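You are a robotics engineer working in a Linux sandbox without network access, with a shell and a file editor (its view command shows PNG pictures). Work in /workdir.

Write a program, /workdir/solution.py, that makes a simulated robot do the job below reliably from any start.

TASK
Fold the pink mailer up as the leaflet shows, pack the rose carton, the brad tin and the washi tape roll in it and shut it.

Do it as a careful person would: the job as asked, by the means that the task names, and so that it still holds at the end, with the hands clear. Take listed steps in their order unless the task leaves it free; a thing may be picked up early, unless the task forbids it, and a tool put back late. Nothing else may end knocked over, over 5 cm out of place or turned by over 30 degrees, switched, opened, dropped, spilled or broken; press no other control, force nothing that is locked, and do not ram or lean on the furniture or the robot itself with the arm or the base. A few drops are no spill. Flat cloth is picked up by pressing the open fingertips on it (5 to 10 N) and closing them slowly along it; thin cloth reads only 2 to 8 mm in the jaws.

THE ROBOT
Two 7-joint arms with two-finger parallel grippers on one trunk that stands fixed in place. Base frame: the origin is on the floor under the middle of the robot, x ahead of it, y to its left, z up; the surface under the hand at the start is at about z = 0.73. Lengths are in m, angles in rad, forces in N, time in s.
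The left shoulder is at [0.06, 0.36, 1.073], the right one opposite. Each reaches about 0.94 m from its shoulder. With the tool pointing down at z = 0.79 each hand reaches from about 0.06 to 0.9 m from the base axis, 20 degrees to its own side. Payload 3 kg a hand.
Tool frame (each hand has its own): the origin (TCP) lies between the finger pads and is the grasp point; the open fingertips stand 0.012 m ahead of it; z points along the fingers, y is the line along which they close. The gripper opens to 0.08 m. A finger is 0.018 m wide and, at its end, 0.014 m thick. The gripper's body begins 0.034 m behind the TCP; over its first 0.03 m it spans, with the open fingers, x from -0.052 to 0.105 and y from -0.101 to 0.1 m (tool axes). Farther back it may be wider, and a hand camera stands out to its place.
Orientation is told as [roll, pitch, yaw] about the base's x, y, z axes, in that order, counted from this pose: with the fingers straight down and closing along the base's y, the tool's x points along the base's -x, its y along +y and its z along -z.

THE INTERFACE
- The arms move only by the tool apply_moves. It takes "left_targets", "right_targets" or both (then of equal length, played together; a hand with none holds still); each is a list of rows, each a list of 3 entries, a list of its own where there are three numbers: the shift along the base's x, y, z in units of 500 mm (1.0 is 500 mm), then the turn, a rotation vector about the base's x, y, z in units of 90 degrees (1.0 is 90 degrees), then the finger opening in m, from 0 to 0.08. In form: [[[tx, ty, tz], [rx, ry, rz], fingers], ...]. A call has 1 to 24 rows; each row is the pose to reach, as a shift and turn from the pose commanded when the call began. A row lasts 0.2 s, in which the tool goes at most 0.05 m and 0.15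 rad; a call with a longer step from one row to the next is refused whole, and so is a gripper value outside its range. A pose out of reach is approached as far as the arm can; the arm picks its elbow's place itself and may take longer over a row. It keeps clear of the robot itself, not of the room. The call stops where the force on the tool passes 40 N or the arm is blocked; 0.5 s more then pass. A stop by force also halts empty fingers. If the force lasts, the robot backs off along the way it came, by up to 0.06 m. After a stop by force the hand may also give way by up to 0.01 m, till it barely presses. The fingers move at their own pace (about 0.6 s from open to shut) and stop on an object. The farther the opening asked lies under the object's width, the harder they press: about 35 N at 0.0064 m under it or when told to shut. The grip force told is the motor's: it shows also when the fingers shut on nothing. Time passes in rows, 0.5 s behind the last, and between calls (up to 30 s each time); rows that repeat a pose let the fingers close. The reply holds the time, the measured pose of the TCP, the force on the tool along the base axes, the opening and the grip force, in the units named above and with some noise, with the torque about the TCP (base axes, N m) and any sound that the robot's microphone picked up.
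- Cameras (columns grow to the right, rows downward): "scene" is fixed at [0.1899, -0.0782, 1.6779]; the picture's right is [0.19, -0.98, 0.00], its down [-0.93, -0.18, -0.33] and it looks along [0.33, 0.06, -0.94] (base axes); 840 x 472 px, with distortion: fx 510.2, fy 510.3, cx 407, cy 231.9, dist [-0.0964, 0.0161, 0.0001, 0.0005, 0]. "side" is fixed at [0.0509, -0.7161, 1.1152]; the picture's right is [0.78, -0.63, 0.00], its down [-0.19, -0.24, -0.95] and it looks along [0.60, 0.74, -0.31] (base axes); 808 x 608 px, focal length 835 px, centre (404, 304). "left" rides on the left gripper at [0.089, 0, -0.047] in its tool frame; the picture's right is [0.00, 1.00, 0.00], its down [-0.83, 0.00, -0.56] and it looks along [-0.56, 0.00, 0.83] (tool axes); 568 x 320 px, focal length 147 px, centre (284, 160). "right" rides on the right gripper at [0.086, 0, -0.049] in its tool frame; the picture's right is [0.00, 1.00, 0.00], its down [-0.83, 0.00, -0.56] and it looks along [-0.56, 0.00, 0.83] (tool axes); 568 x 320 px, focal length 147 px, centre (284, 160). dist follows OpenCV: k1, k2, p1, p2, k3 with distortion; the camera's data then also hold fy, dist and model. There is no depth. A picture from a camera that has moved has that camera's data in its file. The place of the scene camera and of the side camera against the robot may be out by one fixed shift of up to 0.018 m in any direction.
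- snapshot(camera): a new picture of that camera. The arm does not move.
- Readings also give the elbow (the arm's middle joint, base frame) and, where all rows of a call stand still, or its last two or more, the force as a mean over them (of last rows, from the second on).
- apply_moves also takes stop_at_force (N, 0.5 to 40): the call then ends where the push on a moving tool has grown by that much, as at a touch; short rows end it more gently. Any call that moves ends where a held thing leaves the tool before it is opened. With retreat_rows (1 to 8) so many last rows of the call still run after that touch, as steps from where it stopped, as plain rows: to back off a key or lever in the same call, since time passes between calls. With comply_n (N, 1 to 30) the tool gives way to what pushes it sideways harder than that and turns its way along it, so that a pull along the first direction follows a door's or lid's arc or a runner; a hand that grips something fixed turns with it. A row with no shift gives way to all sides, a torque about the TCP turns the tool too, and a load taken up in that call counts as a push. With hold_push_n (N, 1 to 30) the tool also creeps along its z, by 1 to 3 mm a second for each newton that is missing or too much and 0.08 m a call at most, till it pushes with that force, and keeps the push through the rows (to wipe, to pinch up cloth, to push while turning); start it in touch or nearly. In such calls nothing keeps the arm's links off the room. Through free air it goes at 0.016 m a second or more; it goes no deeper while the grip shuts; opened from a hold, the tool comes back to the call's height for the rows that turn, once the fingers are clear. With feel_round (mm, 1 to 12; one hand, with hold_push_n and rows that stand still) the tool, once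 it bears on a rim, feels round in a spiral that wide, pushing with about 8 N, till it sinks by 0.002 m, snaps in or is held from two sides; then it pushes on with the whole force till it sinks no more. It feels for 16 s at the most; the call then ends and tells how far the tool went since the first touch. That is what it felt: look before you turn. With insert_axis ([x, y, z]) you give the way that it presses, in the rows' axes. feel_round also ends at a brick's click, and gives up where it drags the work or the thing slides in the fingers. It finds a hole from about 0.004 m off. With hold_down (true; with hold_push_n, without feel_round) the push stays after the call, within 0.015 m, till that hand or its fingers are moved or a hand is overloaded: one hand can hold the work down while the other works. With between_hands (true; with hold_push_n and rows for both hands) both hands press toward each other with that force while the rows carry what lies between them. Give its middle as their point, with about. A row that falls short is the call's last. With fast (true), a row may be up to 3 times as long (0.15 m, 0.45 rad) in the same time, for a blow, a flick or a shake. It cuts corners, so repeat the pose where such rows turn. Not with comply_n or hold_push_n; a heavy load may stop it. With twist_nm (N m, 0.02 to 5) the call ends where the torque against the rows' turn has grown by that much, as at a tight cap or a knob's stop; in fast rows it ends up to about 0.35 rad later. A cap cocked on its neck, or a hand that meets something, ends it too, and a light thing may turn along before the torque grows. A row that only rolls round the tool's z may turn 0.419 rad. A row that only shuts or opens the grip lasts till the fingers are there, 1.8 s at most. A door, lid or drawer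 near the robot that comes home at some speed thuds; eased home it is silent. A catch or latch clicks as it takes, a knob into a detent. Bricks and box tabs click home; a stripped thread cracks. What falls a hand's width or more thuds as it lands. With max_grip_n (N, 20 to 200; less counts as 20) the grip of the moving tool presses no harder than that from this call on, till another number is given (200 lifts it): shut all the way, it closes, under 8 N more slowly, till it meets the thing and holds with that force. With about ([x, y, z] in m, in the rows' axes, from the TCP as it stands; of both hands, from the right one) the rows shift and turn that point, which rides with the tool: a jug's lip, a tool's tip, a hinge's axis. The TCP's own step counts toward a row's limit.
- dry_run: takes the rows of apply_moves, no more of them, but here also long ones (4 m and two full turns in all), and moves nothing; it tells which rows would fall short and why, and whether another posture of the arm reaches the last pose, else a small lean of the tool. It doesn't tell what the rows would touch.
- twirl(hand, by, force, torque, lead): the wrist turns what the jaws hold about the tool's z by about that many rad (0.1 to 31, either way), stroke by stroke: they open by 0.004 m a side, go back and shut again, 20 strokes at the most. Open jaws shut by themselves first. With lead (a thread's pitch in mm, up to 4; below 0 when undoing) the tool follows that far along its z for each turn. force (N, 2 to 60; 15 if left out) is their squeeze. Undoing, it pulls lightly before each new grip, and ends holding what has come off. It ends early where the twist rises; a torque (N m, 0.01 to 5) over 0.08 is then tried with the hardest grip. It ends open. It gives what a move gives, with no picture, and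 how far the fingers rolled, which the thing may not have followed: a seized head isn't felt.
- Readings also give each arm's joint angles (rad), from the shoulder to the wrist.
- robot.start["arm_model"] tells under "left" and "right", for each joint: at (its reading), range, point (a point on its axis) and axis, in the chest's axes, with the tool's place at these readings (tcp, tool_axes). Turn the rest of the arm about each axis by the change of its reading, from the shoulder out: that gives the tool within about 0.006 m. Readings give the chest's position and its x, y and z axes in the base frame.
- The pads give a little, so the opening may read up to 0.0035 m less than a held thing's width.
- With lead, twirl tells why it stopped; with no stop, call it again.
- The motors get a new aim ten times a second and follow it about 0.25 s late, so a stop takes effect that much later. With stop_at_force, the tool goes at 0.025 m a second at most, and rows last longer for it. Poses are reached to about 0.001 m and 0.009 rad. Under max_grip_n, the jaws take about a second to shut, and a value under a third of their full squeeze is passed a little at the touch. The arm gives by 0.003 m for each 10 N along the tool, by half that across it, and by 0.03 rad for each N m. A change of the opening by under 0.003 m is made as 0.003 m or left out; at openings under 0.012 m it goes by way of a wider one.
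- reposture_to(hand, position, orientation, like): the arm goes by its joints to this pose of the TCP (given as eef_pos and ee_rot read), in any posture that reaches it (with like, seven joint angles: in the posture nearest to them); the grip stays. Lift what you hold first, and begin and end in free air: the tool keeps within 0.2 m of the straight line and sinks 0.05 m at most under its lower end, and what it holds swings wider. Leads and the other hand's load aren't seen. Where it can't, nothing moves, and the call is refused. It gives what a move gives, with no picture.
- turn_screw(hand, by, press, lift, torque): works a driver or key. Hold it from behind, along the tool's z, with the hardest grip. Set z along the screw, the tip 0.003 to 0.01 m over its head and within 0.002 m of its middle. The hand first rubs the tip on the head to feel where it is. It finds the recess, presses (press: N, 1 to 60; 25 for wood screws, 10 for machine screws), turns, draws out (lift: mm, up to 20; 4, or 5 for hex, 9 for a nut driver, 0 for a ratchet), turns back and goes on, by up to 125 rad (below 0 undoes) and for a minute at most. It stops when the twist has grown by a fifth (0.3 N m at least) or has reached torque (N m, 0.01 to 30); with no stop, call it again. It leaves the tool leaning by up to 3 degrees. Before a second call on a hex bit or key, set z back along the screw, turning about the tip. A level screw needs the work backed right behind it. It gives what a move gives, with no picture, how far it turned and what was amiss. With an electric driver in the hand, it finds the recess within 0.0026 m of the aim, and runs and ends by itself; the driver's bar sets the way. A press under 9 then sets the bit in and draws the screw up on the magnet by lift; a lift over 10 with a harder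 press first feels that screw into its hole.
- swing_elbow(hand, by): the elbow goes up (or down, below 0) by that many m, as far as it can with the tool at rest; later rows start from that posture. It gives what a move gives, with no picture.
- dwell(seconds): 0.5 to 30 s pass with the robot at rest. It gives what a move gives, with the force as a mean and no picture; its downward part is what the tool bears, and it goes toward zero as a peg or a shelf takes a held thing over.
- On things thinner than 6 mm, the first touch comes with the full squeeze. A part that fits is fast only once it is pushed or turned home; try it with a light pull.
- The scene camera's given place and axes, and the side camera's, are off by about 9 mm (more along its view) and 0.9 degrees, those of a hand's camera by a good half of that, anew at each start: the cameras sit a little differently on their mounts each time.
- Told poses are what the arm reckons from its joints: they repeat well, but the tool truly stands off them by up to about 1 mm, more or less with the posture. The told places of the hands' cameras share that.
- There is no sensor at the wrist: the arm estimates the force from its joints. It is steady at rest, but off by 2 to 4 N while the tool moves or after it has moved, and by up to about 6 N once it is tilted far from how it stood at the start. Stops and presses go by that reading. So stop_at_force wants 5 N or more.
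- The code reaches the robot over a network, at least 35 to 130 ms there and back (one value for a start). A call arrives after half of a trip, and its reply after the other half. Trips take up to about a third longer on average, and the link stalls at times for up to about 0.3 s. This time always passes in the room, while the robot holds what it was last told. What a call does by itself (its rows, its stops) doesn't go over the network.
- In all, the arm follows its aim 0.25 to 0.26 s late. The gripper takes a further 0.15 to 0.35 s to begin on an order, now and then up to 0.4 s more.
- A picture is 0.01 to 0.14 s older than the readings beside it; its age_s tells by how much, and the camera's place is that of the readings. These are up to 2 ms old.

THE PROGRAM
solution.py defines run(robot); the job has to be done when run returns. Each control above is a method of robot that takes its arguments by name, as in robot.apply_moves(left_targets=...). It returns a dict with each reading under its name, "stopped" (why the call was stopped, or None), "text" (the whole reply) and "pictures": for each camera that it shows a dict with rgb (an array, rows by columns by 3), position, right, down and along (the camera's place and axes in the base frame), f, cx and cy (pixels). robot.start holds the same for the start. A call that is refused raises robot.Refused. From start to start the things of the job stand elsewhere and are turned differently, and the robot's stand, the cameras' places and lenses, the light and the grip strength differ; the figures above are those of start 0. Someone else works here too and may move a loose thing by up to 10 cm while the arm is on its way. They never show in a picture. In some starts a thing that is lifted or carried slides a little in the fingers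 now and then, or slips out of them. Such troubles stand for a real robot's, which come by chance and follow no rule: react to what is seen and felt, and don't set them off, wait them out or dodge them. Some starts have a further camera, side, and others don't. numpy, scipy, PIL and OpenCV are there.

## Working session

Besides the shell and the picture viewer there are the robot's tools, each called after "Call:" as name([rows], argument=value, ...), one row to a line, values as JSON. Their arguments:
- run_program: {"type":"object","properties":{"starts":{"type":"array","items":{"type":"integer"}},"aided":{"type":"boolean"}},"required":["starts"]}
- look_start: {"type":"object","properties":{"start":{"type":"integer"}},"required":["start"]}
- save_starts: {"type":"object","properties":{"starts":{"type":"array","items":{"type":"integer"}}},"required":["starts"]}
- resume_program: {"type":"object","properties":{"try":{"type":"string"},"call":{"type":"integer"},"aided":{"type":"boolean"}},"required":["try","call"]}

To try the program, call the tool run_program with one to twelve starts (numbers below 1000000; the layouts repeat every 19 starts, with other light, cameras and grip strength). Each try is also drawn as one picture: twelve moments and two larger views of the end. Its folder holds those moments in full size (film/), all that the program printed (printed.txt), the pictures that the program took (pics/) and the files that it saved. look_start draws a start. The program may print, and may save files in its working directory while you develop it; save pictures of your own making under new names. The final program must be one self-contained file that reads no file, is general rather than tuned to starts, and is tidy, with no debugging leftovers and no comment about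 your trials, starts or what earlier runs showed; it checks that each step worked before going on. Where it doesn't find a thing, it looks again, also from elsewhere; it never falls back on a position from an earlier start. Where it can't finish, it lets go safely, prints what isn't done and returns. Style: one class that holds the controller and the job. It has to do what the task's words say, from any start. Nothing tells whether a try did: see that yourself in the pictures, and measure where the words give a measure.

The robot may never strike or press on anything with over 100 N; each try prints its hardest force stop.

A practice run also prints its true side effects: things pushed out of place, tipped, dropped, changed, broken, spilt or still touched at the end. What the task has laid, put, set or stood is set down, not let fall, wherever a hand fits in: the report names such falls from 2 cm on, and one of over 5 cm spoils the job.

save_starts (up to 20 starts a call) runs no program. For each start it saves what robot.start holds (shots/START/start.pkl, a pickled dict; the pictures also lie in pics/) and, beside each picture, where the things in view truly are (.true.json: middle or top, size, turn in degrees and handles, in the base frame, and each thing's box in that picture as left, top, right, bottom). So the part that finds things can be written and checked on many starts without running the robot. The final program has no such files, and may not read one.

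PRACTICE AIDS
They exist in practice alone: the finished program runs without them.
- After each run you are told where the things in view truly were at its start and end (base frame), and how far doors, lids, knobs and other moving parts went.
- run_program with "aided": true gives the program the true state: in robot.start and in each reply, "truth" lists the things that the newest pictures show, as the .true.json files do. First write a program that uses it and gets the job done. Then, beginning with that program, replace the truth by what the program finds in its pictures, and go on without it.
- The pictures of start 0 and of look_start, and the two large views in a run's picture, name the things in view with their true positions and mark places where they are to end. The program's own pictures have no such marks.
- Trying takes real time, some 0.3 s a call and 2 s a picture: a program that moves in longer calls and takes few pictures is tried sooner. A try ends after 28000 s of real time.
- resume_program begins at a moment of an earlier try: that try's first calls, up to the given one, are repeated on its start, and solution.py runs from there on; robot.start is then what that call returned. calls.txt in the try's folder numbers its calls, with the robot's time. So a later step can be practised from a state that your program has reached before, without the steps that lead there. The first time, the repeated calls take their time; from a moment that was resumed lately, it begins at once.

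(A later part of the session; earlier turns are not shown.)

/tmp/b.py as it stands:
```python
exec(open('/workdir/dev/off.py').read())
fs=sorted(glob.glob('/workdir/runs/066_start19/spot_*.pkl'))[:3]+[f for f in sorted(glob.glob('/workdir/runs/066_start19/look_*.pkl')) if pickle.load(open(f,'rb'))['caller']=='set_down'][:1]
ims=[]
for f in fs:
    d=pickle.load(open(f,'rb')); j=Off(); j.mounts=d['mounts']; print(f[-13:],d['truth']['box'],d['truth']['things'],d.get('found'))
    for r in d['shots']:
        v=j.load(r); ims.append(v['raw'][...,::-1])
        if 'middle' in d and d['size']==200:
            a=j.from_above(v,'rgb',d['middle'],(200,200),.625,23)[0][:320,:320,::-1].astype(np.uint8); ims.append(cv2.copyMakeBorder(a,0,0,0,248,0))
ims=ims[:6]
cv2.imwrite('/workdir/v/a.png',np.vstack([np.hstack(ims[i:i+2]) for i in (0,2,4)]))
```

```bash
cd /workdir; python3 dev/b.py aided fine peek=prop_lid "only=bac|lid|tuc" && timeout 500 python3 dev/fake.py 480 180 -450 480 -60 -120 2>&1 | tail -32 | cut -c1-190
```

```text
      ! hand 23.47 fold_ears:1072  | self.go(hand, [shifted(at_back(75, 6), z=70), shifted(at_front(-20, 6), z=70), a
      ! hand 17.08 fold_ears:1073  | self.go(hand, [at_front(angle) for angle in sweep(-20, 171, 6) + [171] * 3 + swe
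fold the left ears in      t=286 [ 495. -110.  -90.] (0.25, 'left', 6) arm 91 hand -5 err 0 
      ! hand -4.73 fold_ears:1071  | self.go(hand, [at_back(angle) for angle in sweep(-20, 170, 6) + [170] * 3 + swee
      ! hand 24.31 fold_ears:1072  | self.go(hand, [shifted(at_back(75, 6), z=70), shifted(at_front(-20, 6), z=70), a
      ! hand 17.22 fold_ears:1073  | self.go(hand, [at_front(angle) for angle in sweep(-20, 171, 6) + [171] * 3 + swe
raise the left wall        t=313 [ 495. -105.  -90.] (0.43, 'left', 4) arm 182 hand 56 err 0 
raise the right wall       t=354 [495. -60. -90.] (0.32, 'right', 4) arm 182 hand 57 err 0 
roll the right wall in     t=410 [495. -60. -90.] (0.4, 'right', 4) arm 104 hand 19 err 0 
      ! hand 19.35 roll_side_in:1167  | self.go(hand, [tucking(heading) for heading in sweep(180, 248, 4) + sweep(248, 2
roll the left wall in      t=451 [ 495. -105.  -90.] (0.37, 'right', 4) arm 98 hand 3 err 0 
      ! hand 2.55 roll_side_in:1167  | self.go(hand, [tucking(heading) for heading in sweep(180, 248, 4) + sweep(248, 2
      ! hand 8.86 roll_side_in:1168 > seat:1142  | self.move({hand: jaws(self.aim[hand], 5.5, 5.5, 5.5, 9.5, 9.5, 9.5)})
      ! hand 9.10 roll_side_in:1168 > seat:1147  | self.lift(hand, -2 if push < 8 else -1)
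      ! hand 8.91 roll_side_in:1175  | self.lift(hand, 9, step=3)
      ! hand 8.91 roll_side_in:1176  | self.move({hand: jaws(self.aim[hand], 22, 30, 30 if self.clicked else 55)})
      ! hand 9.51 roll_side_in:1177  | self.lift(hand, 60, step=20)
      ! hand 11.61 roll_side_in:1182 > move_holder:830  | self.move({SIDES[-self.holder]: [self.world(pose, self.holder, self.grip_box) fo
set the box out            t=460 [480. -60. -90.] (0.37, 'right', 4) arm 241 hand 194 err 0 
pack the rose carton       t=495 [480. -60. -90.] (0.46, 'right', 4) arm 86 hand 38 err 0 
pack the brad tin          t=521 [480. -60. -90.] (0.46, 'right', 4) arm 83 hand 32 err 0 
pack the washi tape roll   t=547 [480. -60. -90.] (0.46, 'right', 4) arm 86 hand 42 err 0 
fold the flaps             t=617 [480. -60. -90.] (0.45, 'right', 6) arm 86 hand 57 err 0 
shut the lid               t=662 [480. -60. -90.] (0.42, 'right', 2) arm 63 hand 2 err 0 
      ! hand 2.50 shut_lid:1443 > tuck_in:1432  | self.go('right', [astride(half, 0, -92, 70), astride(half, 30, -94, 69), astride
      ! hand 2.50 shut_lid:1443 > tuck_in:1434  | self.go('right', [wedging(max(half, interp(a, (38, 116), (46, 54))), a) for a in
      ! hand 2.50 shut_lid:1443 > tuck_in:1435  | self.go('right', [wedging(a, interp(a, (65, 70), (116, 108))) for a in sweep(max
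      ! hand 2.50 shut_lid:1443 > tuck_in:1436  | self.go('right', [astride(71, 44, -44), astride(72, 50, -56), astride(74, 50, -7
      ! hand 2.50 shut_lid:1443 > tuck_in:1437  | self.go('left', [pin(58)], -1, step=4)
      ! hand 10.25 shut_lid:1443 > tuck_in:1438  | self.go('left', [pin(62, 110)], -1, step=10)
      ! hand 11.90 shut_lid:1454 > stand_back:786  | self.swing_to(hand, self.vantage(hand, (max(self.box[0], 400), self.box[1])), 40
The mailer is folded, packed and shut.
```

Call:
run_program(starts=[58,64,53,55,47,42,38,40,46,49,50,56], aided=true)

```text
start 58: the program ran to its end; ended at 793 s after 548 calls; force stops 0; side effects: none; picture: runs/070_start58/film.png
truly, at the start (base frame, m): pink mailer middle [0.561, -0.198, 0.731], turned -61.0 degrees; rose carton middle [0.611, 0.267, 0.746], turned 56.0 degrees; pink mailer inside top [0.564, -0.196, 0.733], turned -61.0 degrees; brad tin middle [0.68, 0.209, 0.746], turned 50.0 degrees; washi tape roll middle [0.748, 0.151, 0.746], turned 50.0 degrees; pink mailer back wall middle [0.629, -0.161, 0.731], turned to -0.0 degrees (shut 90.0, open 0.0); pink mailer right back ear middle [0.677, -0.251, 0.731], turned to 0.0 degrees (shut 90.0, open 0.0); pink mailer right outer wall middle [0.614, -0.295, 0.731], turned to -0.0 degrees (shut 90.0, open 0.0); pink mailer lid middle [0.696, -0.124, 0.731], turned to -0.0 degrees (shut 90.0, open 0.0); pink mailer right lid wing middle [0.741, -0.204, 0.731], turned to 0.0 degrees (shut 90.0, open 0.0); pink mailer right wall top middle [0.628, -0.321, 0.731], turned to -0.0 degrees (shut 90.0, open 0.0); pink mailer left back ear middle [0.579, -0.072, 0.731], turned to 0.0 degrees (shut 90.0, open 0.0); pink mailer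 right inner wall middle [0.642, -0.347, 0.731], turned to -0.0 degrees (shut 90.0, open 0.0); pink mailer front wall middle [0.493, -0.236, 0.731], turned to 0.0 degrees (shut 90.0, open 0.0); pink mailer right front ear middle [0.543, -0.325, 0.731], turned to -0.0 degrees (shut 90.0, open 0.0); pink mailer left lid wing middle [0.653, -0.044, 0.731], turned to 0.0 degrees (shut 90.0, open 0.0)
truly, at the end (base frame, m): pink mailer middle [0.505, -0.097, 0.732], turned -91.0 degrees; rose carton middle [0.524, -0.059, 0.744], turned -180.0 degrees; pink mailer inside top [0.509, -0.097, 0.733], turned -91.0 degrees; brad tin middle [0.529, -0.122, 0.743], turned 47.0 degrees; washi tape roll middle [0.49, -0.103, 0.743], turned 47.0 degrees; pink mailer right wall top middle [0.504, -0.177, 0.785], turned to 90.0 degrees (shut 90.0, open 0.0); pink mailer left wall top middle [0.507, -0.017, 0.784], turned to 94.9 degrees (shut 90.0, open 0.0); pink mailer right outer wall middle [0.504, -0.18, 0.758], turned to 89.5 degrees (shut 90.0, open 0.0); pink mailer left outer wall middle [0.507, -0.013, 0.758], turned to 89.5 degrees (shut 90.0, open 0.0); pink mailer right inner wall middle [0.504, -0.173, 0.759], turned to 89.2 degrees (shut 90.0, open 0.0); pink mailer right lid wing middle [0.505, -0.164, 0.764], turned to 103.3 degrees (shut 90.0, open 0.0); pink mailer left lid wing middle [0.507, -0.026, 0.764], turned to 93.2 degrees (shut 90.0, open 0.0); pink mailer right front ear middle [0.474, -0.176, 0.757], turned to 89.4 degrees (shut 90.0, open 0.0); pink mailer left front ear middle [0.477, -0.016, 0.757], turned to 89.4 degrees (shut 90.0, open 0.0); pink mailer left inner wall middle [0.507, -0.02, 0.758], turned to 84.3 degrees (shut 90.0, open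 0.0); pink mailer right back ear middle [0.532, -0.177, 0.756], turned to 89.4 degrees (shut 90.0, open 0.0)
truly, parts that move: pink mailer back wall turns from 90 (shut) to 0 (open) degrees: -0 at the start, -0.1 to 149.7 on the way, 90.6 at the end; pink mailer right back ear turns from 90 (shut) to 0 (open) degrees: 0 at the start, -12.2 to 111.3 on the way, 89.4 at the end; pink mailer right outer wall turns from 90 (shut) to 0 (open) degrees: -0 at the start, -0.5 to 90.7 on the way, 89.5 at the end; pink mailer lid turns from 90 (shut) to 0 (open) degrees: -0 at the start, -65.8 to 91.5 on the way, 91.5 at the end; pink mailer right lid wing turns from 90 (shut) to 0 (open) degrees: 0 at the start, -0.3 to 172 on the way, 103.3 at the end; pink mailer right wall top turns from 90 (shut) to 0 (open) degrees: -0 at the start, -0 to 99 on the way, 90 at the end; pink mailer left back ear turns from 90 (shut) to 0 (open) degrees: 0 at the start, -28.2 to 115.1 on the way, 89.4 at the end; pink mailer right inner wall turns from 90 (shut) to 0 (open) degrees: -0 at the start, -0 to 106.3 on the way, 89.2 at the end
The mailer is folded, packed and shut.

start 64: the program ran to its end; ended at 769 s after 556 calls; force stops 0; side effects: none; picture: runs/070_start64/film.png
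truly, at the start (base frame, m): pink mailer middle [0.542, -0.197, 0.731], turned -74.0 degrees; rose carton middle [0.576, 0.264, 0.746], turned 51.0 degrees; pink mailer inside top [0.545, -0.196, 0.733], turned -74.0 degrees; brad tin middle [0.64, 0.201, 0.746], turned 45.0 degrees; washi tape roll middle [0.704, 0.137, 0.746], turned 45.0 degrees; small project board middle [0.64, 0.201, 0.733], turned 45.0 degrees; pink mailer front wall middle [0.467, -0.219, 0.731], turned to 0.0 degrees (shut 90.0, open 0.0); pink mailer left front ear middle [0.44, -0.12, 0.731], turned to -0.0 degrees (shut 90.0, open 0.0); pink mailer left outer wall middle [0.511, -0.091, 0.731], turned to -0.0 degrees (shut 90.0, open 0.0); pink mailer left wall top middle [0.503, -0.063, 0.731], turned to -0.0 degrees (shut 90.0, open 0.0); pink mailer back wall middle [0.617, -0.175, 0.731], turned to -0.0 degrees (shut 90.0, open 0.0); pink mailer right front ear middle [0.496, -0.317, 0.731], turned to -0.0 degrees (shut 90.0, open 0.0); pink mailer right outer wall middle [0.572, -0.303, 0.731], turned to -0.0 degrees (shut 90.0, open 0.0); pink mailer left back ear middle [0.587, -0.078, 0.731], turned to 0.0 degrees (shut 90.0, open 0.0); pink mailer left inner wall middle [0.495, -0.035, 0.731], turned to -0.0 degrees (shut 90.0, open 0.0); pink mailer right wall top middle [0.58, -0.331, 0.731], turned to -0.0 degrees (shut 90.0, open 0.0)
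truly, at the end (base frame, m): pink mailer middle [0.465, -0.12, 0.732], turned -88.0 degrees; rose carton middle [0.482, -0.081, 0.744], turned -177.0 degrees; pink mailer inside top [0.469, -0.12, 0.733], turned -88.0 degrees; brad tin middle [0.49, -0.144, 0.743], turned 45.0 degrees; washi tape roll middle [0.449, -0.126, 0.743], turned 46.0 degrees; pink mailer left wall top middle [0.463, -0.04, 0.784], turned to 94.9 degrees (shut 90.0, open 0.0); pink mailer right wall top middle [0.468, -0.2, 0.785], turned to 89.5 degrees (shut 90.0, open 0.0); pink mailer left outer wall middle [0.463, -0.037, 0.758], turned to 89.5 degrees (shut 90.0, open 0.0); pink mailer right outer wall middle [0.468, -0.204, 0.758], turned to 89.5 degrees (shut 90.0, open 0.0); pink mailer left lid wing middle [0.464, -0.049, 0.763], turned to 91.6 degrees (shut 90.0, open 0.0); pink mailer left inner wall middle [0.463, -0.044, 0.758], turned to 84.3 degrees (shut 90.0, open 0.0); pink mailer right inner wall middle [0.468, -0.196, 0.759], turned to 89.7 degrees (shut 90.0, open 0.0); pink mailer right lid wing middle [0.468, -0.188, 0.764], turned to 103.2 degrees (shut 90.0, open 0.0); pink mailer left back ear middle [0.492, -0.039, 0.756], turned to 89.4 degrees (shut 90.0, open 0.0); pink mailer right front ear middle [0.438, -0.201, 0.757], turned to 89.4 degrees (shut 90.0, open 0.0); pink mailer left front ear middle [0.433, -0.041, 0.757], turned to 89.4 degrees (shut 90.0, open 0.0)
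truly, parts that move: pink mailer front wall turns from 90 (shut) to 0 (open) degrees: 0 at the start, 0 to 146.1 on the way, 89.3 at the end; pink mailer left front ear turns from 90 (shut) to 0 (open) degrees: -0 at the start, -25 to 113.6 on the way, 89.4 at the end; pink mailer left outer wall turns from 90 (shut) to 0 (open) degrees: -0 at the start, -0 to 90.5 on the way, 89.5 at the end; pink mailer left wall top turns from 90 (shut) to 0 (open) degrees: -0 at the start, -0 to 99.2 on the way, 94.9 at the end; pink mailer back wall turns from 90 (shut) to 0 (open) degrees: -0 at the start, -0 to 148.8 on the way, 91.2 at the end; pink mailer right front ear turns from 90 (shut) to 0 (open) degrees: -0 at the start, -25 to 116.2 on the way, 89.4 at the end; pink mailer right outer wall turns from 90 (shut) to 0 (open) degrees: -0 at the start, -0.1 to 90.6 on the way, 89.5 at the end; pink mailer left back ear turns from 90 (shut) to 0 (open) degrees: 0 at the start, -26.3 to 113.4 on the way, 89.4 at the end
The mailer is folded, packed and shut.

start 53: the program ran to its end; ended at 863 s after 641 calls; force stops 0; side effects: none; picture: runs/070_start53/film.png
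truly, at the start (base frame, m): pink mailer middle [0.501, -0.248, 0.731], turned -101.0 degrees; rose carton middle [0.662, 0.045, 0.746], turned -142.0 degrees; pink mailer inside top [0.505, -0.249, 0.733], turned -101.0 degrees; brad tin middle [0.615, 0.121, 0.746], turned -148.0 degrees; washi tape roll middle [0.567, 0.198, 0.746], turned -148.0 degrees; pink mailer right back ear middle [0.556, -0.363, 0.731], turned to 0.0 degrees (shut 90.0, open 0.0); pink mailer right outer wall middle [0.479, -0.356, 0.731], turned to -0.0 degrees (shut 90.0, open 0.0); pink mailer back wall middle [0.578, -0.263, 0.731], turned to -0.0 degrees (shut 90.0, open 0.0); pink mailer right wall top middle [0.473, -0.385, 0.731], turned to -0.0 degrees (shut 90.0, open 0.0); pink mailer right lid wing middle [0.635, -0.368, 0.731], turned to 0.0 degrees (shut 90.0, open 0.0); pink mailer right inner wall middle [0.468, -0.414, 0.731], turned to -0.0 degrees (shut 90.0, open 0.0); pink mailer lid middle [0.652, -0.278, 0.731], turned to -0.0 degrees (shut 90.0, open 0.0); pink mailer right front ear middle [0.406, -0.333, 0.731], turned to -0.0 degrees (shut 90.0, open 0.0); pink mailer front wall middle [0.425, -0.233, 0.731], turned to 0.0 degrees (shut 90.0, open 0.0); pink mailer tuck flap middle [0.724, -0.293, 0.731], turned to -0.0 degrees (shut 90.0, open 0.0); pink mailer left back ear middle [0.596, -0.163, 0.731], turned to 0.0 degrees (shut 90.0, open 0.0)
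truly, at the end (base frame, m): pink mailer middle [0.484, -0.254, 0.732], turned -92.0 degrees; rose carton middle [0.505, -0.218, 0.744], turned 179.0 degrees; pink mailer inside top [0.488, -0.255, 0.733], turned -92.0 degrees; brad tin middle [0.508, -0.28, 0.743], turned -154.0 degrees; washi tape roll middle [0.468, -0.26, 0.743], turned -150.0 degrees; pink mailer left wall top middle [0.486, -0.174, 0.784], turned to 94.9 degrees (shut 90.0, open 0.0); pink mailer right wall top middle [0.481, -0.335, 0.785], turned to 89.7 degrees (shut 90.0, open 0.0); pink mailer left outer wall middle [0.486, -0.171, 0.758], turned to 89.5 degrees (shut 90.0, open 0.0); pink mailer right outer wall middle [0.481, -0.338, 0.758], turned to 89.5 degrees (shut 90.0, open 0.0); pink mailer left lid wing middle [0.487, -0.183, 0.764], turned to 91.8 degrees (shut 90.0, open 0.0); pink mailer left front ear middle [0.457, -0.173, 0.757], turned to 89.4 degrees (shut 90.0, open 0.0); pink mailer left inner wall middle [0.486, -0.178, 0.758], turned to 84.3 degrees (shut 90.0, open 0.0); pink mailer right inner wall middle [0.481, -0.331, 0.759], turned to 89.5 degrees (shut 90.0, open 0.0); pink mailer right lid wing middle [0.483, -0.322, 0.764], turned to 103.2 degrees (shut 90.0, open 0.0); pink mailer right front ear middle [0.452, -0.334, 0.757], turned to 89.4 degrees (shut 90.0, open 0.0); pink mailer right back ear middle [0.51, -0.335, 0.756], turned to 89.4 degrees (shut 90.0, open 0.0)
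truly, parts that move: pink mailer right back ear turns from 90 (shut) to 0 (open) degrees: 0 at the start, -12.7 to 115.2 on the way, 89.4 at the end; pink mailer right outer wall turns from 90 (shut) to 0 (open) degrees: -0 at the start, -0.1 to 90.7 on the way, 89.5 at the end; pink mailer back wall turns from 90 (shut) to 0 (open) degrees: -0 at the start, -0 to 150 on the way, 90.4 at the end; pink mailer right wall top turns from 90 (shut) to 0 (open) degrees: -0 at the start, -0 to 97.2 on the way, 89.7 at the end; pink mailer right lid wing turns from 90 (shut) to 0 (open) degrees: 0 at the start, -0.2 to 172 on the way, 103.2 at the end; pink mailer right inner wall turns from 90 (shut) to 0 (open) degrees: -0 at the start, -0 to 105.9 on the way, 89.5 at the end; pink mailer lid turns from 90 (shut) to 0 (open) degrees: -0 at the start, -65.7 to 91.5 on the way, 91.5 at the end; pink mailer right front ear turns from 90 (shut) to 0 (open) degrees: -0 at the start, -26 to 115.3 on the way, 89.4 at the end
The mailer is folded, packed and shut.

start 55: the program ran to its end; ended at 873 s after 619 calls; force stops 2, the hardest at 40 N; side effects: tee basket was pushed out of place; picture: runs/070_start55/film.png
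truly, at the start (base frame, m): pink mailer middle [0.426, -0.082, 0.731], turned -173.0 degrees; rose carton middle [0.472, 0.169, 0.746], turned 177.0 degrees; pink mailer inside top [0.427, -0.086, 0.733], turned -173.0 degrees; brad tin middle [0.486, 0.258, 0.746], turned 171.0 degrees; washi tape roll middle [0.501, 0.347, 0.746], turned 171.0 degrees; pink mailer left inner wall middle [0.594, -0.061, 0.731], turned to -0.0 degrees (shut 90.0, open 0.0); pink mailer left back ear middle [0.537, -0.145, 0.731], turned to 0.0 degrees (shut 90.0, open 0.0); pink mailer left wall top middle [0.565, -0.065, 0.731], turned to -0.0 degrees (shut 90.0, open 0.0); pink mailer left lid wing middle [0.535, -0.225, 0.731], turned to 0.0 degrees (shut 90.0, open 0.0); pink mailer left outer wall middle [0.535, -0.068, 0.731], turned to -0.0 degrees (shut 90.0, open 0.0); small project board middle [0.486, 0.258, 0.733], turned 171.0 degrees; pink mailer left front ear middle [0.518, 0.007, 0.731], turned to -0.0 degrees (shut 90.0, open 0.0); pink mailer back wall middle [0.436, -0.159, 0.731], turned to -0.0 degrees (shut 90.0, open 0.0); pink mailer lid middle [0.445, -0.235, 0.731], turned to -0.0 degrees (shut 90.0, open 0.0); pink mailer tuck flap middle [0.454, -0.307, 0.731], turned to -0.0 degrees (shut 90.0, open 0.0); mailer leaflet middle [0.849, 0.123, 0.863], turned -85.0 degrees
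truly, at the end (base frame, m): pink mailer middle [0.485, -0.113, 0.731], turned -91.0 degrees; rose carton middle [0.506, -0.075, 0.743], turned 179.0 degrees; pink mailer inside top [0.489, -0.113, 0.733], turned -91.0 degrees; brad tin middle [0.509, -0.138, 0.743], turned 168.0 degrees; washi tape roll middle [0.469, -0.117, 0.743], turned 168.0 degrees; pink mailer left wall top middle [0.487, -0.033, 0.784], turned to 94.8 degrees (shut 90.0, open 0.0); pink mailer right wall top middle [0.483, -0.193, 0.785], turned to 89.8 degrees (shut 90.0, open 0.0); pink mailer left outer wall middle [0.487, -0.029, 0.758], turned to 89.5 degrees (shut 90.0, open 0.0); pink mailer right outer wall middle [0.483, -0.197, 0.758], turned to 89.5 degrees (shut 90.0, open 0.0); pink mailer left lid wing middle [0.488, -0.042, 0.763], turned to 91.9 degrees (shut 90.0, open 0.0); pink mailer right inner wall middle [0.483, -0.189, 0.759], turned to 89.4 degrees (shut 90.0, open 0.0); pink mailer left inner wall middle [0.487, -0.037, 0.758], turned to 84.4 degrees (shut 90.0, open 0.0); pink mailer left front ear middle [0.458, -0.032, 0.757], turned to 89.4 degrees (shut 90.0, open 0.0); pink mailer right lid wing middle [0.484, -0.181, 0.764], turned to 103.2 degrees (shut 90.0, open 0.0); pink mailer right front ear middle [0.454, -0.192, 0.757], turned to 89.4 degrees (shut 90.0, open 0.0); pink mailer right back ear middle [0.512, -0.194, 0.756], turned to 89.4 degrees (shut 90.0, open 0.0)
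truly, parts that move: pink mailer left inner wall turns from 90 (shut) to 0 (open) degrees: -0 at the start, -0 to 106.4 on the way, 84.4 at the end; pink mailer left back ear turns from 90 (shut) to 0 (open) degrees: 0 at the start, -32 to 114.8 on the way, 89.4 at the end; pink mailer left wall top turns from 90 (shut) to 0 (open) degrees: -0 at the start, -0 to 99.4 on the way, 94.8 at the end; pink mailer left lid wing turns from 90 (shut) to 0 (open) degrees: 0 at the start, -2.4 to 172 on the way, 91.9 at the end; pink mailer left outer wall turns from 90 (shut) to 0 (open) degrees: -0 at the start, -0 to 90.5 on the way, 89.5 at the end; pink mailer left front ear turns from 90 (shut) to 0 (open) degrees: -0 at the start, -27.2 to 114.2 on the way, 89.4 at the end; pink mailer back wall turns from 90 (shut) to 0 (open) degrees: -0 at the start, -0 to 150.6 on the way, 91.1 at the end; pink mailer lid turns from 90 (shut) to 0 (open) degrees: -0 at the start, -68.7 to 91.5 on the way, 91.5 at the end
The mailer is folded, packed and shut.

start 47: the program ran to its end; ended at 763 s after 549 calls; force stops 0; side effects: none; picture: runs/070_start47/film.png
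truly, at the start (base frame, m): pink mailer middle [0.523, -0.247, 0.731], turned -114.0 degrees; rose carton middle [0.543, 0.024, 0.746], turned -174.0 degrees; pink mailer inside top [0.527, -0.249, 0.733], turned -114.0 degrees; brad tin middle [0.544, 0.114, 0.746], turned 180.0 degrees; washi tape roll middle [0.544, 0.204, 0.746], turned 180.0 degrees; pink mailer front wall middle [0.452, -0.215, 0.731], turned to 0.0 degrees (shut 90.0, open 0.0); pink mailer back wall middle [0.595, -0.279, 0.731], turned to -0.0 degrees (shut 90.0, open 0.0); pink mailer right outer wall middle [0.478, -0.347, 0.731], turned to -0.0 degrees (shut 90.0, open 0.0); pink mailer right front ear middle [0.412, -0.309, 0.731], turned to -0.0 degrees (shut 90.0, open 0.0); pink mailer right back ear middle [0.551, -0.372, 0.731], turned to 0.0 degrees (shut 90.0, open 0.0); pink mailer right wall top middle [0.466, -0.375, 0.731], turned to -0.0 degrees (shut 90.0, open 0.0); pink mailer left outer wall middle [0.568, -0.147, 0.731], turned to -0.0 degrees (shut 90.0, open 0.0); pink mailer left front ear middle [0.495, -0.122, 0.731], turned to -0.0 degrees (shut 90.0, open 0.0); pink mailer left back ear middle [0.635, -0.185, 0.731], turned to 0.0 degrees (shut 90.0, open 0.0); pink mailer right inner wall middle [0.454, -0.401, 0.731], turned to -0.0 degrees (shut 90.0, open 0.0); pink mailer left wall top middle [0.58, -0.119, 0.731], turned to -0.0 degrees (shut 90.0, open 0.0)
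truly, at the end (base frame, m): pink mailer middle [0.48, -0.247, 0.731], turned -90.0 degrees; rose carton middle [0.5, -0.209, 0.743], turned -179.0 degrees; pink mailer inside top [0.484, -0.247, 0.733], turned -90.0 degrees; brad tin middle [0.505, -0.271, 0.743], turned 178.0 degrees; washi tape roll middle [0.463, -0.253, 0.743], turned 179.0 degrees; pink mailer left wall top middle [0.479, -0.167, 0.784], turned to 94.8 degrees (shut 90.0, open 0.0); pink mailer right wall top middle [0.48, -0.327, 0.785], turned to 89.3 degrees (shut 90.0, open 0.0); pink mailer left outer wall middle [0.479, -0.164, 0.758], turned to 89.5 degrees (shut 90.0, open 0.0); pink mailer left lid wing middle [0.48, -0.176, 0.763], turned to 93.1 degrees (shut 90.0, open 0.0); pink mailer right outer wall middle [0.48, -0.331, 0.758], turned to 89.5 degrees (shut 90.0, open 0.0); pink mailer left inner wall middle [0.479, -0.171, 0.758], turned to 84.4 degrees (shut 90.0, open 0.0); pink mailer left front ear middle [0.45, -0.167, 0.757], turned to 89.4 degrees (shut 90.0, open 0.0); pink mailer left back ear middle [0.508, -0.167, 0.756], turned to 89.4 degrees (shut 90.0, open 0.0); pink mailer right inner wall middle [0.48, -0.324, 0.759], turned to 89.9 degrees (shut 90.0, open 0.0); pink mailer right lid wing middle [0.481, -0.315, 0.764], turned to 103.2 degrees (shut 90.0, open 0.0); pink mailer right front ear middle [0.451, -0.328, 0.757], turned to 89.4 degrees (shut 90.0, open 0.0)
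truly, parts that move: pink mailer front wall turns from 90 (shut) to 0 (open) degrees: 0 at the start, -0.1 to 145.8 on the way, 89.3 at the end; pink mailer back wall turns from 90 (shut) to 0 (open) degrees: -0 at the start, -0 to 149.8 on the way, 91.1 at the end; pink mailer right outer wall turns from 90 (shut) to 0 (open) degrees: -0 at the start, -0 to 90.7 on the way, 89.5 at the end; pink mailer right front ear turns from 90 (shut) to 0 (open) degrees: -0 at the start, -24.4 to 114.2 on the way, 89.4 at the end; pink mailer right back ear turns from 90 (shut) to 0 (open) degrees: 0 at the start, -12.4 to 111.8 on the way, 89.4 at the end; pink mailer right wall top turns from 90 (shut) to 0 (open) degrees: -0 at the start, -0 to 98.6 on the way, 89.3 at the end; pink mailer left outer wall turns from 90 (shut) to 0 (open) degrees: -0 at the start, -0 to 90.5 on the way, 89.5 at the end; pink mailer left front ear turns from 90 (shut) to 0 (open) degrees: -0 at the start, -24.4 to 113.2 on the way, 89.4 at the end
The mailer is folded, packed and shut.

start 42: the program ran to its end; ended at 760 s after 539 calls; force stops 0; side effects: none; picture: runs/070_start42/film.png
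truly, at the start (base frame, m): pink mailer middle [0.571, -0.228, 0.731], turned 133.0 degrees; rose carton middle [0.667, 0.041, 0.746], turned 173.0 degrees; pink mailer inside top [0.569, -0.231, 0.733], turned 133.0 degrees; brad tin middle [0.687, 0.129, 0.746], turned 167.0 degrees; washi tape roll middle [0.706, 0.217, 0.746], turned 167.0 degrees; pink mailer left outer wall middle [0.647, -0.308, 0.731], turned to -0.0 degrees (shut 90.0, open 0.0); pink mailer left back ear middle [0.586, -0.355, 0.731], turned to 0.0 degrees (shut 90.0, open 0.0); pink mailer left wall top middle [0.667, -0.33, 0.731], turned to -0.0 degrees (shut 90.0, open 0.0); small project board middle [0.687, 0.129, 0.733], turned 167.0 degrees; pink mailer back wall middle [0.515, -0.282, 0.731], turned to -0.0 degrees (shut 90.0, open 0.0); pink mailer left inner wall middle [0.687, -0.351, 0.731], turned to -0.0 degrees (shut 90.0, open 0.0); pink mailer left front ear middle [0.697, -0.25, 0.731], turned to -0.0 degrees (shut 90.0, open 0.0); pink mailer left lid wing middle [0.521, -0.401, 0.731], turned to 0.0 degrees (shut 90.0, open 0.0); pink mailer front wall middle [0.628, -0.175, 0.731], turned to 0.0 degrees (shut 90.0, open 0.0); pink mailer lid middle [0.459, -0.334, 0.731], turned to -0.0 degrees (shut 90.0, open 0.0); pink mailer right back ear middle [0.446, -0.207, 0.731], turned to 0.0 degrees (shut 90.0, open 0.0)
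truly, at the end (base frame, m): pink mailer middle [0.498, -0.236, 0.732], turned -90.0 degrees; rose carton middle [0.515, -0.197, 0.744], turned -179.0 degrees; pink mailer inside top [0.502, -0.236, 0.733], turned -90.0 degrees; brad tin middle [0.522, -0.26, 0.743], turned 166.0 degrees; washi tape roll middle [0.48, -0.242, 0.743], turned 168.0 degrees; pink mailer right wall top middle [0.498, -0.316, 0.785], turned to 89.8 degrees (shut 90.0, open 0.0); pink mailer left wall top middle [0.498, -0.156, 0.784], turned to 94.9 degrees (shut 90.0, open 0.0); pink mailer right outer wall middle [0.498, -0.32, 0.758], turned to 89.5 degrees (shut 90.0, open 0.0); pink mailer left outer wall middle [0.498, -0.153, 0.758], turned to 89.5 degrees (shut 90.0, open 0.0); pink mailer left lid wing middle [0.499, -0.165, 0.763], turned to 92.2 degrees (shut 90.0, open 0.0); pink mailer right inner wall middle [0.498, -0.313, 0.759], turned to 89.4 degrees (shut 90.0, open 0.0); pink mailer left inner wall middle [0.498, -0.16, 0.758], turned to 84.3 degrees (shut 90.0, open 0.0); pink mailer right lid wing middle [0.498, -0.304, 0.764], turned to 103.2 degrees (shut 90.0, open 0.0); pink mailer left front ear middle [0.469, -0.156, 0.757], turned to 89.4 degrees (shut 90.0, open 0.0); pink mailer right front ear middle [0.468, -0.316, 0.757], turned to 89.4 degrees (shut 90.0, open 0.0); pink mailer right back ear middle [0.526, -0.316, 0.756], turned to 89.4 degrees (shut 90.0, open 0.0)
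truly, parts that move: pink mailer left outer wall turns from 90 (shut) to 0 (open) degrees: -0 at the start, -0 to 90.5 on the way, 89.5 at the end; pink mailer left back ear turns from 90 (shut) to 0 (open) degrees: 0 at the start, -29 to 111.1 on the way, 89.4 at the end; pink mailer left wall top turns from 90 (shut) to 0 (open) degrees: -0 at the start, -0 to 99.1 on the way, 94.9 at the end; pink mailer back wall turns from 90 (shut) to 0 (open) degrees: -0 at the start, -0 to 149.8 on the way, 91.1 at the end; pink mailer left inner wall turns from 90 (shut) to 0 (open) degrees: -0 at the start, -0 to 100.1 on the way, 84.3 at the end; pink mailer left front ear turns from 90 (shut) to 0 (open) degrees: -0 at the start, -24.5 to 111.2 on the way, 89.4 at the end; pink mailer left lid wing turns from 90 (shut) to 0 (open) degrees: 0 at the start, -2.7 to 172 on the way, 92.2 at the end; pink mailer front wall turns from 90 (shut) to 0 (open) degrees: 0 at the start, 0 to 145.9 on the way, 89.3 at the end
The mailer is folded, packed and shut.

start 38: the program ran to its end; ended at 769 s after 540 calls; force stops 0; side effects: none; picture: runs/070_start38/film.png
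truly, at the start (base frame, m): pink mailer middle [0.452, -0.185, 0.731], turned -123.0 degrees; rose carton middle [0.551, 0.249, 0.746], turned 22.0 degrees; pink mailer inside top [0.455, -0.188, 0.733], turned -123.0 degrees; brad tin middle [0.575, 0.162, 0.746], turned 16.0 degrees; washi tape roll middle [0.6, 0.076, 0.746], turned 16.0 degrees; small project board middle [0.575, 0.162, 0.733], turned 16.0 degrees; pink mailer lid middle [0.582, -0.269, 0.731], turned to -0.0 degrees (shut 90.0, open 0.0); pink mailer back wall middle [0.518, -0.228, 0.731], turned to -0.0 degrees (shut 90.0, open 0.0); pink mailer left lid wing middle [0.632, -0.192, 0.731], turned to 0.0 degrees (shut 90.0, open 0.0); pink mailer left back ear middle [0.571, -0.141, 0.731], turned to 0.0 degrees (shut 90.0, open 0.0); pink mailer tuck flap middle [0.643, -0.308, 0.731], turned to -0.0 degrees (shut 90.0, open 0.0); pink mailer right lid wing middle [0.533, -0.346, 0.731], turned to 0.0 degrees (shut 90.0, open 0.0); pink mailer right back ear middle [0.461, -0.313, 0.731], turned to 0.0 degrees (shut 90.0, open 0.0); pink mailer left outer wall middle [0.511, -0.093, 0.731], turned to -0.0 degrees (shut 90.0, open 0.0); pink mailer left wall top middle [0.527, -0.068, 0.731], turned to -0.0 degrees (shut 90.0, open 0.0); pink mailer right outer wall middle [0.392, -0.278, 0.731], turned to -0.0 degrees (shut 90.0, open 0.0)
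truly, at the end (base frame, m): pink mailer middle [0.483, -0.214, 0.732], turned -90.0 degrees; rose carton middle [0.504, -0.176, 0.744], turned -1.0 degrees; pink mailer inside top [0.487, -0.214, 0.733], turned -90.0 degrees; brad tin middle [0.508, -0.238, 0.743], turned 13.0 degrees; washi tape roll middle [0.468, -0.217, 0.743], turned 12.0 degrees; pink mailer left wall top middle [0.483, -0.134, 0.784], turned to 94.9 degrees (shut 90.0, open 0.0); pink mailer right wall top middle [0.483, -0.294, 0.785], turned to 85.0 degrees (shut 90.0, open 0.0); pink mailer left outer wall middle [0.483, -0.13, 0.758], turned to 89.5 degrees (shut 90.0, open 0.0); pink mailer right outer wall middle [0.483, -0.298, 0.758], turned to 89.5 degrees (shut 90.0, open 0.0); pink mailer left lid wing middle [0.484, -0.143, 0.763], turned to 91.9 degrees (shut 90.0, open 0.0); pink mailer right inner wall middle [0.483, -0.29, 0.759], turned to 94.2 degrees (shut 90.0, open 0.0); pink mailer left inner wall middle [0.483, -0.138, 0.758], turned to 84.3 degrees (shut 90.0, open 0.0); pink mailer right lid wing middle [0.483, -0.282, 0.764], turned to 103.2 degrees (shut 90.0, open 0.0); pink mailer left front ear middle [0.454, -0.134, 0.757], turned to 89.4 degrees (shut 90.0, open 0.0); pink mailer right front ear middle [0.453, -0.294, 0.757], turned to 89.4 degrees (shut 90.0, open 0.0); pink mailer left back ear middle [0.512, -0.134, 0.756], turned to 89.4 degrees (shut 90.0, open 0.0)
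truly, parts that move: pink mailer lid turns from 90 (shut) to 0 (open) degrees: -0 at the start, -65 to 91.5 on the way, 91.5 at the end; pink mailer back wall turns from 90 (shut) to 0 (open) degrees: -0 at the start, -0 to 149.6 on the way, 91.2 at the end; pink mailer left lid wing turns from 90 (shut) to 0 (open) degrees: 0 at the start, -2.5 to 172 on the way, 91.9 at the end; pink mailer left back ear turns from 90 (shut) to 0 (open) degrees: 0 at the start, -28 to 114.1 on the way, 89.4 at the end; pink mailer tuck flap turns from 90 (shut) to 0 (open) degrees: -0 at the start, -0 to 115.3 on the way, 88 at the end; pink mailer right lid wing turns from 90 (shut) to 0 (open) degrees: 0 at the start, 0 to 172 on the way, 103.2 at the end; pink mailer right back ear turns from 90 (shut) to 0 (open) degrees: 0 at the start, -11.9 to 114.5 on the way, 89.4 at the end; pink mailer left outer wall turns from 90 (shut) to 0 (open) degrees: -0 at the start, -0 to 90.5 on the way, 89.5 at the end
The mailer is folded, packed and shut.

start 40: the program ran to its end; ended at 831 s after 585 calls; force stops 1, the hardest at 40 N; side effects: none; picture: runs/070_start40/film.png
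truly, at the start (base frame, m): pink mailer middle [0.393, -0.012, 0.731], turned -97.0 degrees; rose carton middle [0.567, 0.254, 0.746], turned -95.0 degrees; pink mailer inside top [0.397, -0.012, 0.733], turned -97.0 degrees; brad tin middle [0.479, 0.271, 0.746], turned -101.0 degrees; washi tape roll middle [0.39, 0.288, 0.746], turned -101.0 degrees; small project board middle [0.479, 0.271, 0.733], turned -101.0 degrees; pink mailer right outer wall middle [0.379, -0.121, 0.731], turned to -0.0 degrees (shut 90.0, open 0.0); pink mailer back wall middle [0.47, -0.022, 0.731], turned to -0.0 degrees (shut 90.0, open 0.0); pink mailer right back ear middle [0.456, -0.123, 0.731], turned to 0.0 degrees (shut 90.0, open 0.0); pink mailer right wall top middle [0.375, -0.151, 0.731], turned to -0.0 degrees (shut 90.0, open 0.0); pink mailer front wall middle [0.315, -0.002, 0.731], turned to 0.0 degrees (shut 90.0, open 0.0); pink mailer right front ear middle [0.304, -0.104, 0.731], turned to -0.0 degrees (shut 90.0, open 0.0); pink mailer right inner wall middle [0.371, -0.179, 0.731], turned to -0.0 degrees (shut 90.0, open 0.0); pink mailer lid middle [0.546, -0.031, 0.731], turned to -0.0 degrees (shut 90.0, open 0.0); pink mailer right lid wing middle [0.535, -0.122, 0.731], turned to 0.0 degrees (shut 90.0, open 0.0); pink mailer left outer wall middle [0.406, 0.097, 0.731], turned to -0.0 degrees (shut 90.0, open 0.0)
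truly, at the end (base frame, m): pink mailer middle [0.489, -0.057, 0.732], turned -88.0 degrees; rose carton middle [0.509, -0.02, 0.744], turned 2.0 degrees; pink mailer inside top [0.493, -0.057, 0.733], turned -88.0 degrees; brad tin middle [0.515, -0.082, 0.743], turned -101.0 degrees; washi tape roll middle [0.474, -0.063, 0.743], turned -101.0 degrees; pink mailer left wall top middle [0.487, 0.023, 0.784], turned to 94.9 degrees (shut 90.0, open 0.0); pink mailer right wall top middle [0.492, -0.138, 0.785], turned to 88.1 degrees (shut 90.0, open 0.0); pink mailer left outer wall middle [0.487, 0.026, 0.758], turned to 89.5 degrees (shut 90.0, open 0.0); pink mailer left lid wing middle [0.488, 0.014, 0.763], turned to 91.5 degrees (shut 90.0, open 0.0); pink mailer right outer wall middle [0.492, -0.141, 0.758], turned to 89.5 degrees (shut 90.0, open 0.0); pink mailer left inner wall middle [0.487, 0.019, 0.758], turned to 84.3 degrees (shut 90.0, open 0.0); pink mailer left front ear middle [0.457, 0.022, 0.757], turned to 89.4 degrees (shut 90.0, open 0.0); pink mailer left back ear middle [0.515, 0.024, 0.756], turned to 89.4 degrees (shut 90.0, open 0.0); pink mailer right inner wall middle [0.492, -0.134, 0.759], turned to 91.1 degrees (shut 90.0, open 0.0); pink mailer right front ear middle [0.462, -0.138, 0.757], turned to 89.4 degrees (shut 90.0, open 0.0); pink mailer right lid wing middle [0.492, -0.125, 0.764], turned to 103.2 degrees (shut 90.0, open 0.0)
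truly, parts that move: pink mailer right outer wall turns from 90 (shut) to 0 (open) degrees: -0 at the start, -0 to 90.6 on the way, 89.5 at the end; pink mailer back wall turns from 90 (shut) to 0 (open) degrees: -0 at the start, -0 to 150.1 on the way, 91.2 at the end; pink mailer right back ear turns from 90 (shut) to 0 (open) degrees: 0 at the start, -14.4 to 115.2 on the way, 89.4 at the end; pink mailer right wall top turns from 90 (shut) to 0 (open) degrees: -0 at the start, -0 to 97.5 on the way, 88.1 at the end; pink mailer front wall turns from 90 (shut) to 0 (open) degrees: 0 at the start, -0.1 to 146.5 on the way, 89.3 at the end; pink mailer right front ear turns from 90 (shut) to 0 (open) degrees: -0 at the start, -26.3 to 115 on the way, 89.4 at the end; pink mailer right inner wall turns from 90 (shut) to 0 (open) degrees: -0 at the start, -0 to 108.4 on the way, 91.1 at the end; pink mailer lid turns from 90 (shut) to 0 (open) degrees: -0 at the start, -66.5 to 91.5 on the way, 91.5 at the end
The mailer is folded, packed and shut.

start 46: the program ran to its end; ended at 821 s after 597 calls; force stops 0; side effects: none; picture: runs/070_start46/film.png
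truly, at the start (base frame, m): pink mailer middle [0.42, -0.229, 0.731], turned -39.0 degrees; rose carton middle [0.389, 0.141, 0.746], turned 92.0 degrees; pink mailer inside top [0.422, -0.226, 0.733], turned -39.0 degrees; brad tin middle [0.479, 0.134, 0.746], turned 86.0 degrees; washi tape roll middle [0.568, 0.127, 0.746], turned 86.0 degrees; pink mailer right outer wall middle [0.506, -0.298, 0.731], turned to -0.0 degrees (shut 90.0, open 0.0); small project board middle [0.479, 0.134, 0.733], turned 86.0 degrees; pink mailer right wall top middle [0.529, -0.317, 0.731], turned to -0.0 degrees (shut 90.0, open 0.0); pink mailer right back ear middle [0.548, -0.234, 0.731], turned to 0.0 degrees (shut 90.0, open 0.0); pink mailer right inner wall middle [0.551, -0.335, 0.731], turned to -0.0 degrees (shut 90.0, open 0.0); pink mailer right front ear middle [0.452, -0.353, 0.731], turned to -0.0 degrees (shut 90.0, open 0.0); pink mailer back wall middle [0.469, -0.169, 0.731], turned to -0.0 degrees (shut 90.0, open 0.0); pink mailer front wall middle [0.371, -0.29, 0.731], turned to 0.0 degrees (shut 90.0, open 0.0); pink mailer right lid wing middle [0.588, -0.166, 0.731], turned to 0.0 degrees (shut 90.0, open 0.0); pink mailer tuck flap middle [0.562, -0.053, 0.731], turned to -0.0 degrees (shut 90.0, open 0.0); pink mailer lid middle [0.517, -0.109, 0.731], turned to -0.0 degrees (shut 90.0, open 0.0)
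truly, at the end (base frame, m): pink mailer middle [0.486, -0.163, 0.732], turned -89.0 degrees; rose carton middle [0.506, -0.123, 0.744], turned -179.0 degrees; pink mailer inside top [0.49, -0.163, 0.733], turned -89.0 degrees; brad tin middle [0.512, -0.185, 0.743], turned 86.0 degrees; washi tape roll middle [0.471, -0.166, 0.743], turned 83.0 degrees; pink mailer left wall top middle [0.485, -0.082, 0.784], turned to 94.9 degrees (shut 90.0, open 0.0); pink mailer right wall top middle [0.488, -0.243, 0.785], turned to 87.4 degrees (shut 90.0, open 0.0); pink mailer left outer wall middle [0.485, -0.079, 0.758], turned to 89.5 degrees (shut 90.0, open 0.0); pink mailer right outer wall middle [0.488, -0.246, 0.758], turned to 89.5 degrees (shut 90.0, open 0.0); pink mailer left lid wing middle [0.486, -0.092, 0.763], turned to 93.5 degrees (shut 90.0, open 0.0); pink mailer left inner wall middle [0.485, -0.086, 0.758], turned to 84.3 degrees (shut 90.0, open 0.0); pink mailer right inner wall middle [0.488, -0.239, 0.759], turned to 91.8 degrees (shut 90.0, open 0.0); pink mailer left front ear middle [0.455, -0.083, 0.757], turned to 89.4 degrees (shut 90.0, open 0.0); pink mailer right lid wing middle [0.488, -0.23, 0.764], turned to 103.3 degrees (shut 90.0, open 0.0); pink mailer right front ear middle [0.458, -0.243, 0.757], turned to 89.4 degrees (shut 90.0, open 0.0); pink mailer left back ear middle [0.513, -0.082, 0.756], turned to 89.4 degrees (shut 90.0, open 0.0)
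truly, parts that move: pink mailer right outer wall turns from 90 (shut) to 0 (open) degrees: -0 at the start, -0.1 to 90.5 on the way, 89.5 at the end; pink mailer right wall top turns from 90 (shut) to 0 (open) degrees: -0 at the start, -0 to 98.3 on the way, 87.4 at the end; pink mailer right back ear turns from 90 (shut) to 0 (open) degrees: 0 at the start, -11.2 to 114.5 on the way, 89.4 at the end; pink mailer right inner wall turns from 90 (shut) to 0 (open) degrees: -0 at the start, -0 to 102.5 on the way, 91.8 at the end; pink mailer right front ear turns from 90 (shut) to 0 (open) degrees: -0 at the start, -24.7 to 115.2 on the way, 89.4 at the end; pink mailer back wall turns from 90 (shut) to 0 (open) degrees: -0 at the start, -0.1 to 149.2 on the way, 91.2 at the end; pink mailer front wall turns from 90 (shut) to 0 (open) degrees: 0 at the start, 0 to 146 on the way, 89.3 at the end; pink mailer right lid wing turns from 90 (shut) to 0 (open) degrees: 0 at the start, -0.4 to 172 on the way, 103.3 at the end
The mailer is folded, packed and shut.

start 49: the program ran to its end; ended at 827 s after 557 calls; force stops 0; side effects: none; picture: runs/070_start49/film.png
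truly, at the start (base frame, m): pink mailer middle [0.486, -0.184, 0.731], turned 154.0 degrees; rose carton middle [0.538, 0.083, 0.746], turned -136.0 degrees; pink mailer inside top [0.484, -0.188, 0.733], turned 154.0 degrees; brad tin middle [0.483, 0.155, 0.746], turned -142.0 degrees; washi tape roll middle [0.428, 0.226, 0.746], turned -142.0 degrees; small project board middle [0.483, 0.155, 0.733], turned -142.0 degrees; pink mailer back wall middle [0.452, -0.255, 0.731], turned to -0.0 degrees (shut 90.0, open 0.0); pink mailer left outer wall middle [0.585, -0.232, 0.731], turned to -0.0 degrees (shut 90.0, open 0.0); pink mailer left back ear middle [0.545, -0.297, 0.731], turned to 0.0 degrees (shut 90.0, open 0.0); pink mailer front wall middle [0.52, -0.114, 0.731], turned to 0.0 degrees (shut 90.0, open 0.0); pink mailer left wall top middle [0.612, -0.245, 0.731], turned to -0.0 degrees (shut 90.0, open 0.0); pink mailer right outer wall middle [0.387, -0.137, 0.731], turned to -0.0 degrees (shut 90.0, open 0.0); pink mailer right back ear middle [0.361, -0.209, 0.731], turned to 0.0 degrees (shut 90.0, open 0.0); pink mailer lid middle [0.419, -0.323, 0.731], turned to -0.0 degrees (shut 90.0, open 0.0); pink mailer left front ear middle [0.611, -0.159, 0.731], turned to -0.0 degrees (shut 90.0, open 0.0); pink mailer left lid wing middle [0.501, -0.363, 0.731], turned to 0.0 degrees (shut 90.0, open 0.0)
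truly, at the end (base frame, m): pink mailer middle [0.482, -0.215, 0.731], turned -90.0 degrees; rose carton middle [0.5, -0.178, 0.743], turned -178.0 degrees; pink mailer inside top [0.486, -0.215, 0.733], turned -90.0 degrees; brad tin middle [0.506, -0.24, 0.743], turned -150.0 degrees; washi tape roll middle [0.465, -0.221, 0.743], turned -149.0 degrees; pink mailer right wall top middle [0.482, -0.296, 0.785], turned to 88.4 degrees (shut 90.0, open 0.0); pink mailer left wall top middle [0.482, -0.135, 0.784], turned to 94.8 degrees (shut 90.0, open 0.0); pink mailer right outer wall middle [0.482, -0.299, 0.758], turned to 89.5 degrees (shut 90.0, open 0.0); pink mailer left outer wall middle [0.482, -0.132, 0.758], turned to 89.5 degrees (shut 90.0, open 0.0); pink mailer right inner wall middle [0.482, -0.292, 0.759], turned to 90.8 degrees (shut 90.0, open 0.0); pink mailer left lid wing middle [0.483, -0.144, 0.763], turned to 91.0 degrees (shut 90.0, open 0.0); pink mailer right lid wing middle [0.483, -0.283, 0.764], turned to 103.2 degrees (shut 90.0, open 0.0); pink mailer right front ear middle [0.453, -0.296, 0.757], turned to 89.4 degrees (shut 90.0, open 0.0); pink mailer left inner wall middle [0.482, -0.139, 0.758], turned to 84.4 degrees (shut 90.0, open 0.0); pink mailer left front ear middle [0.452, -0.135, 0.757], turned to 89.4 degrees (shut 90.0, open 0.0); pink mailer right back ear middle [0.511, -0.295, 0.756], turned to 89.4 degrees (shut 90.0, open 0.0)
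truly, parts that move: pink mailer back wall turns from 90 (shut) to 0 (open) degrees: -0 at the start, -0 to 149.7 on the way, 91.2 at the end; pink mailer left outer wall turns from 90 (shut) to 0 (open) degrees: -0 at the start, -0 to 90.5 on the way, 89.5 at the end; pink mailer left back ear turns from 90 (shut) to 0 (open) degrees: 0 at the start, -28 to 116.5 on the way, 89.4 at the end; pink mailer front wall turns from 90 (shut) to 0 (open) degrees: 0 at the start, 0 to 145.2 on the way, 89.3 at the end; pink mailer left wall top turns from 90 (shut) to 0 (open) degrees: -0 at the start, -0 to 99.2 on the way, 94.8 at the end; pink mailer right outer wall turns from 90 (shut) to 0 (open) degrees: -0 at the start, -0 to 90.6 on the way, 89.5 at the end; pink mailer right back ear turns from 90 (shut) to 0 (open) degrees: 0 at the start, -12.1 to 111 on the way, 89.4 at the end; pink mailer lid turns from 90 (shut) to 0 (open) degrees: -0 at the start, -65.6 to 91.5 on the way, 91.5 at the end
The mailer is folded, packed and shut.

start 50: the program ran to its end; ended at 877 s after 622 calls; force stops 0; side effects: none; picture: runs/070_start50/film.png
truly, at the start (base frame, m): pink mailer middle [0.421, -0.175, 0.731], turned -114.0 degrees; rose carton middle [0.578, 0.179, 0.746], turned -94.0 degrees; pink mailer inside top [0.425, -0.177, 0.733], turned -114.0 degrees; brad tin middle [0.489, 0.194, 0.746], turned -100.0 degrees; washi tape roll middle [0.4, 0.209, 0.746], turned -100.0 degrees; pink mailer left lid wing middle [0.6, -0.154, 0.731], turned to 0.0 degrees (shut 90.0, open 0.0); pink mailer lid middle [0.563, -0.237, 0.731], turned to -0.0 degrees (shut 90.0, open 0.0); pink mailer back wall middle [0.493, -0.206,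 0.731], turned to -0.0 degrees (shut 90.0, open 0.0); pink mailer left back ear middle [0.532, -0.112, 0.731], turned to 0.0 degrees (shut 90.0, open 0.0); pink mailer tuck flap middle [0.629, -0.266, 0.731], turned to -0.0 degrees (shut 90.0, open 0.0); pink mailer left outer wall middle [0.465, -0.074, 0.731], turned to -0.0 degrees (shut 90.0, open 0.0); pink mailer right lid wing middle [0.527, -0.321, 0.731], turned to 0.0 degrees (shut 90.0, open 0.0); pink mailer left wall top middle [0.477, -0.047, 0.731], turned to -0.0 degrees (shut 90.0, open 0.0); pink mailer right back ear middle [0.45, -0.299, 0.731], turned to 0.0 degrees (shut 90.0, open 0.0); small project board middle [0.489, 0.194, 0.733], turned -100.0 degrees; pink mailer left inner wall middle [0.489, -0.02, 0.731], turned to -0.0 degrees (shut 90.0, open 0.0)
truly, at the end (base frame, m): pink mailer middle [0.48, -0.101, 0.732], turned -90.0 degrees; rose carton middle [0.5, -0.063, 0.744], turned 1.0 degrees; pink mailer inside top [0.484, -0.101, 0.733], turned -90.0 degrees; brad tin middle [0.503, -0.124, 0.743], turned -101.0 degrees; washi tape roll middle [0.463, -0.105, 0.743], turned -101.0 degrees; pink mailer left wall top middle [0.48, -0.021, 0.784], turned to 94.9 degrees (shut 90.0, open 0.0); pink mailer right wall top middle [0.479, -0.181, 0.785], turned to 89.5 degrees (shut 90.0, open 0.0); pink mailer left outer wall middle [0.48, -0.017, 0.758], turned to 89.5 degrees (shut 90.0, open 0.0); pink mailer right outer wall middle [0.479, -0.184, 0.758], turned to 89.5 degrees (shut 90.0, open 0.0); pink mailer left lid wing middle [0.481, -0.033, 0.763], turned to 101.2 degrees (shut 90.0, open 0.0); pink mailer left inner wall middle [0.48, -0.024, 0.758], turned to 84.3 degrees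 (shut 90.0, open 0.0); pink mailer right inner wall middle [0.479, -0.177, 0.759], turned to 89.7 degrees (shut 90.0, open 0.0); pink mailer right lid wing middle [0.48, -0.168, 0.764], turned to 103.3 degrees (shut 90.0, open 0.0); pink mailer left front ear middle [0.451, -0.02, 0.757], turned to 89.4 degrees (shut 90.0, open 0.0); pink mailer right front ear middle [0.45, -0.181, 0.757], turned to 89.4 degrees (shut 90.0, open 0.0); pink mailer left back ear middle [0.509, -0.021, 0.756], turned to 89.4 degrees (shut 90.0, open 0.0)
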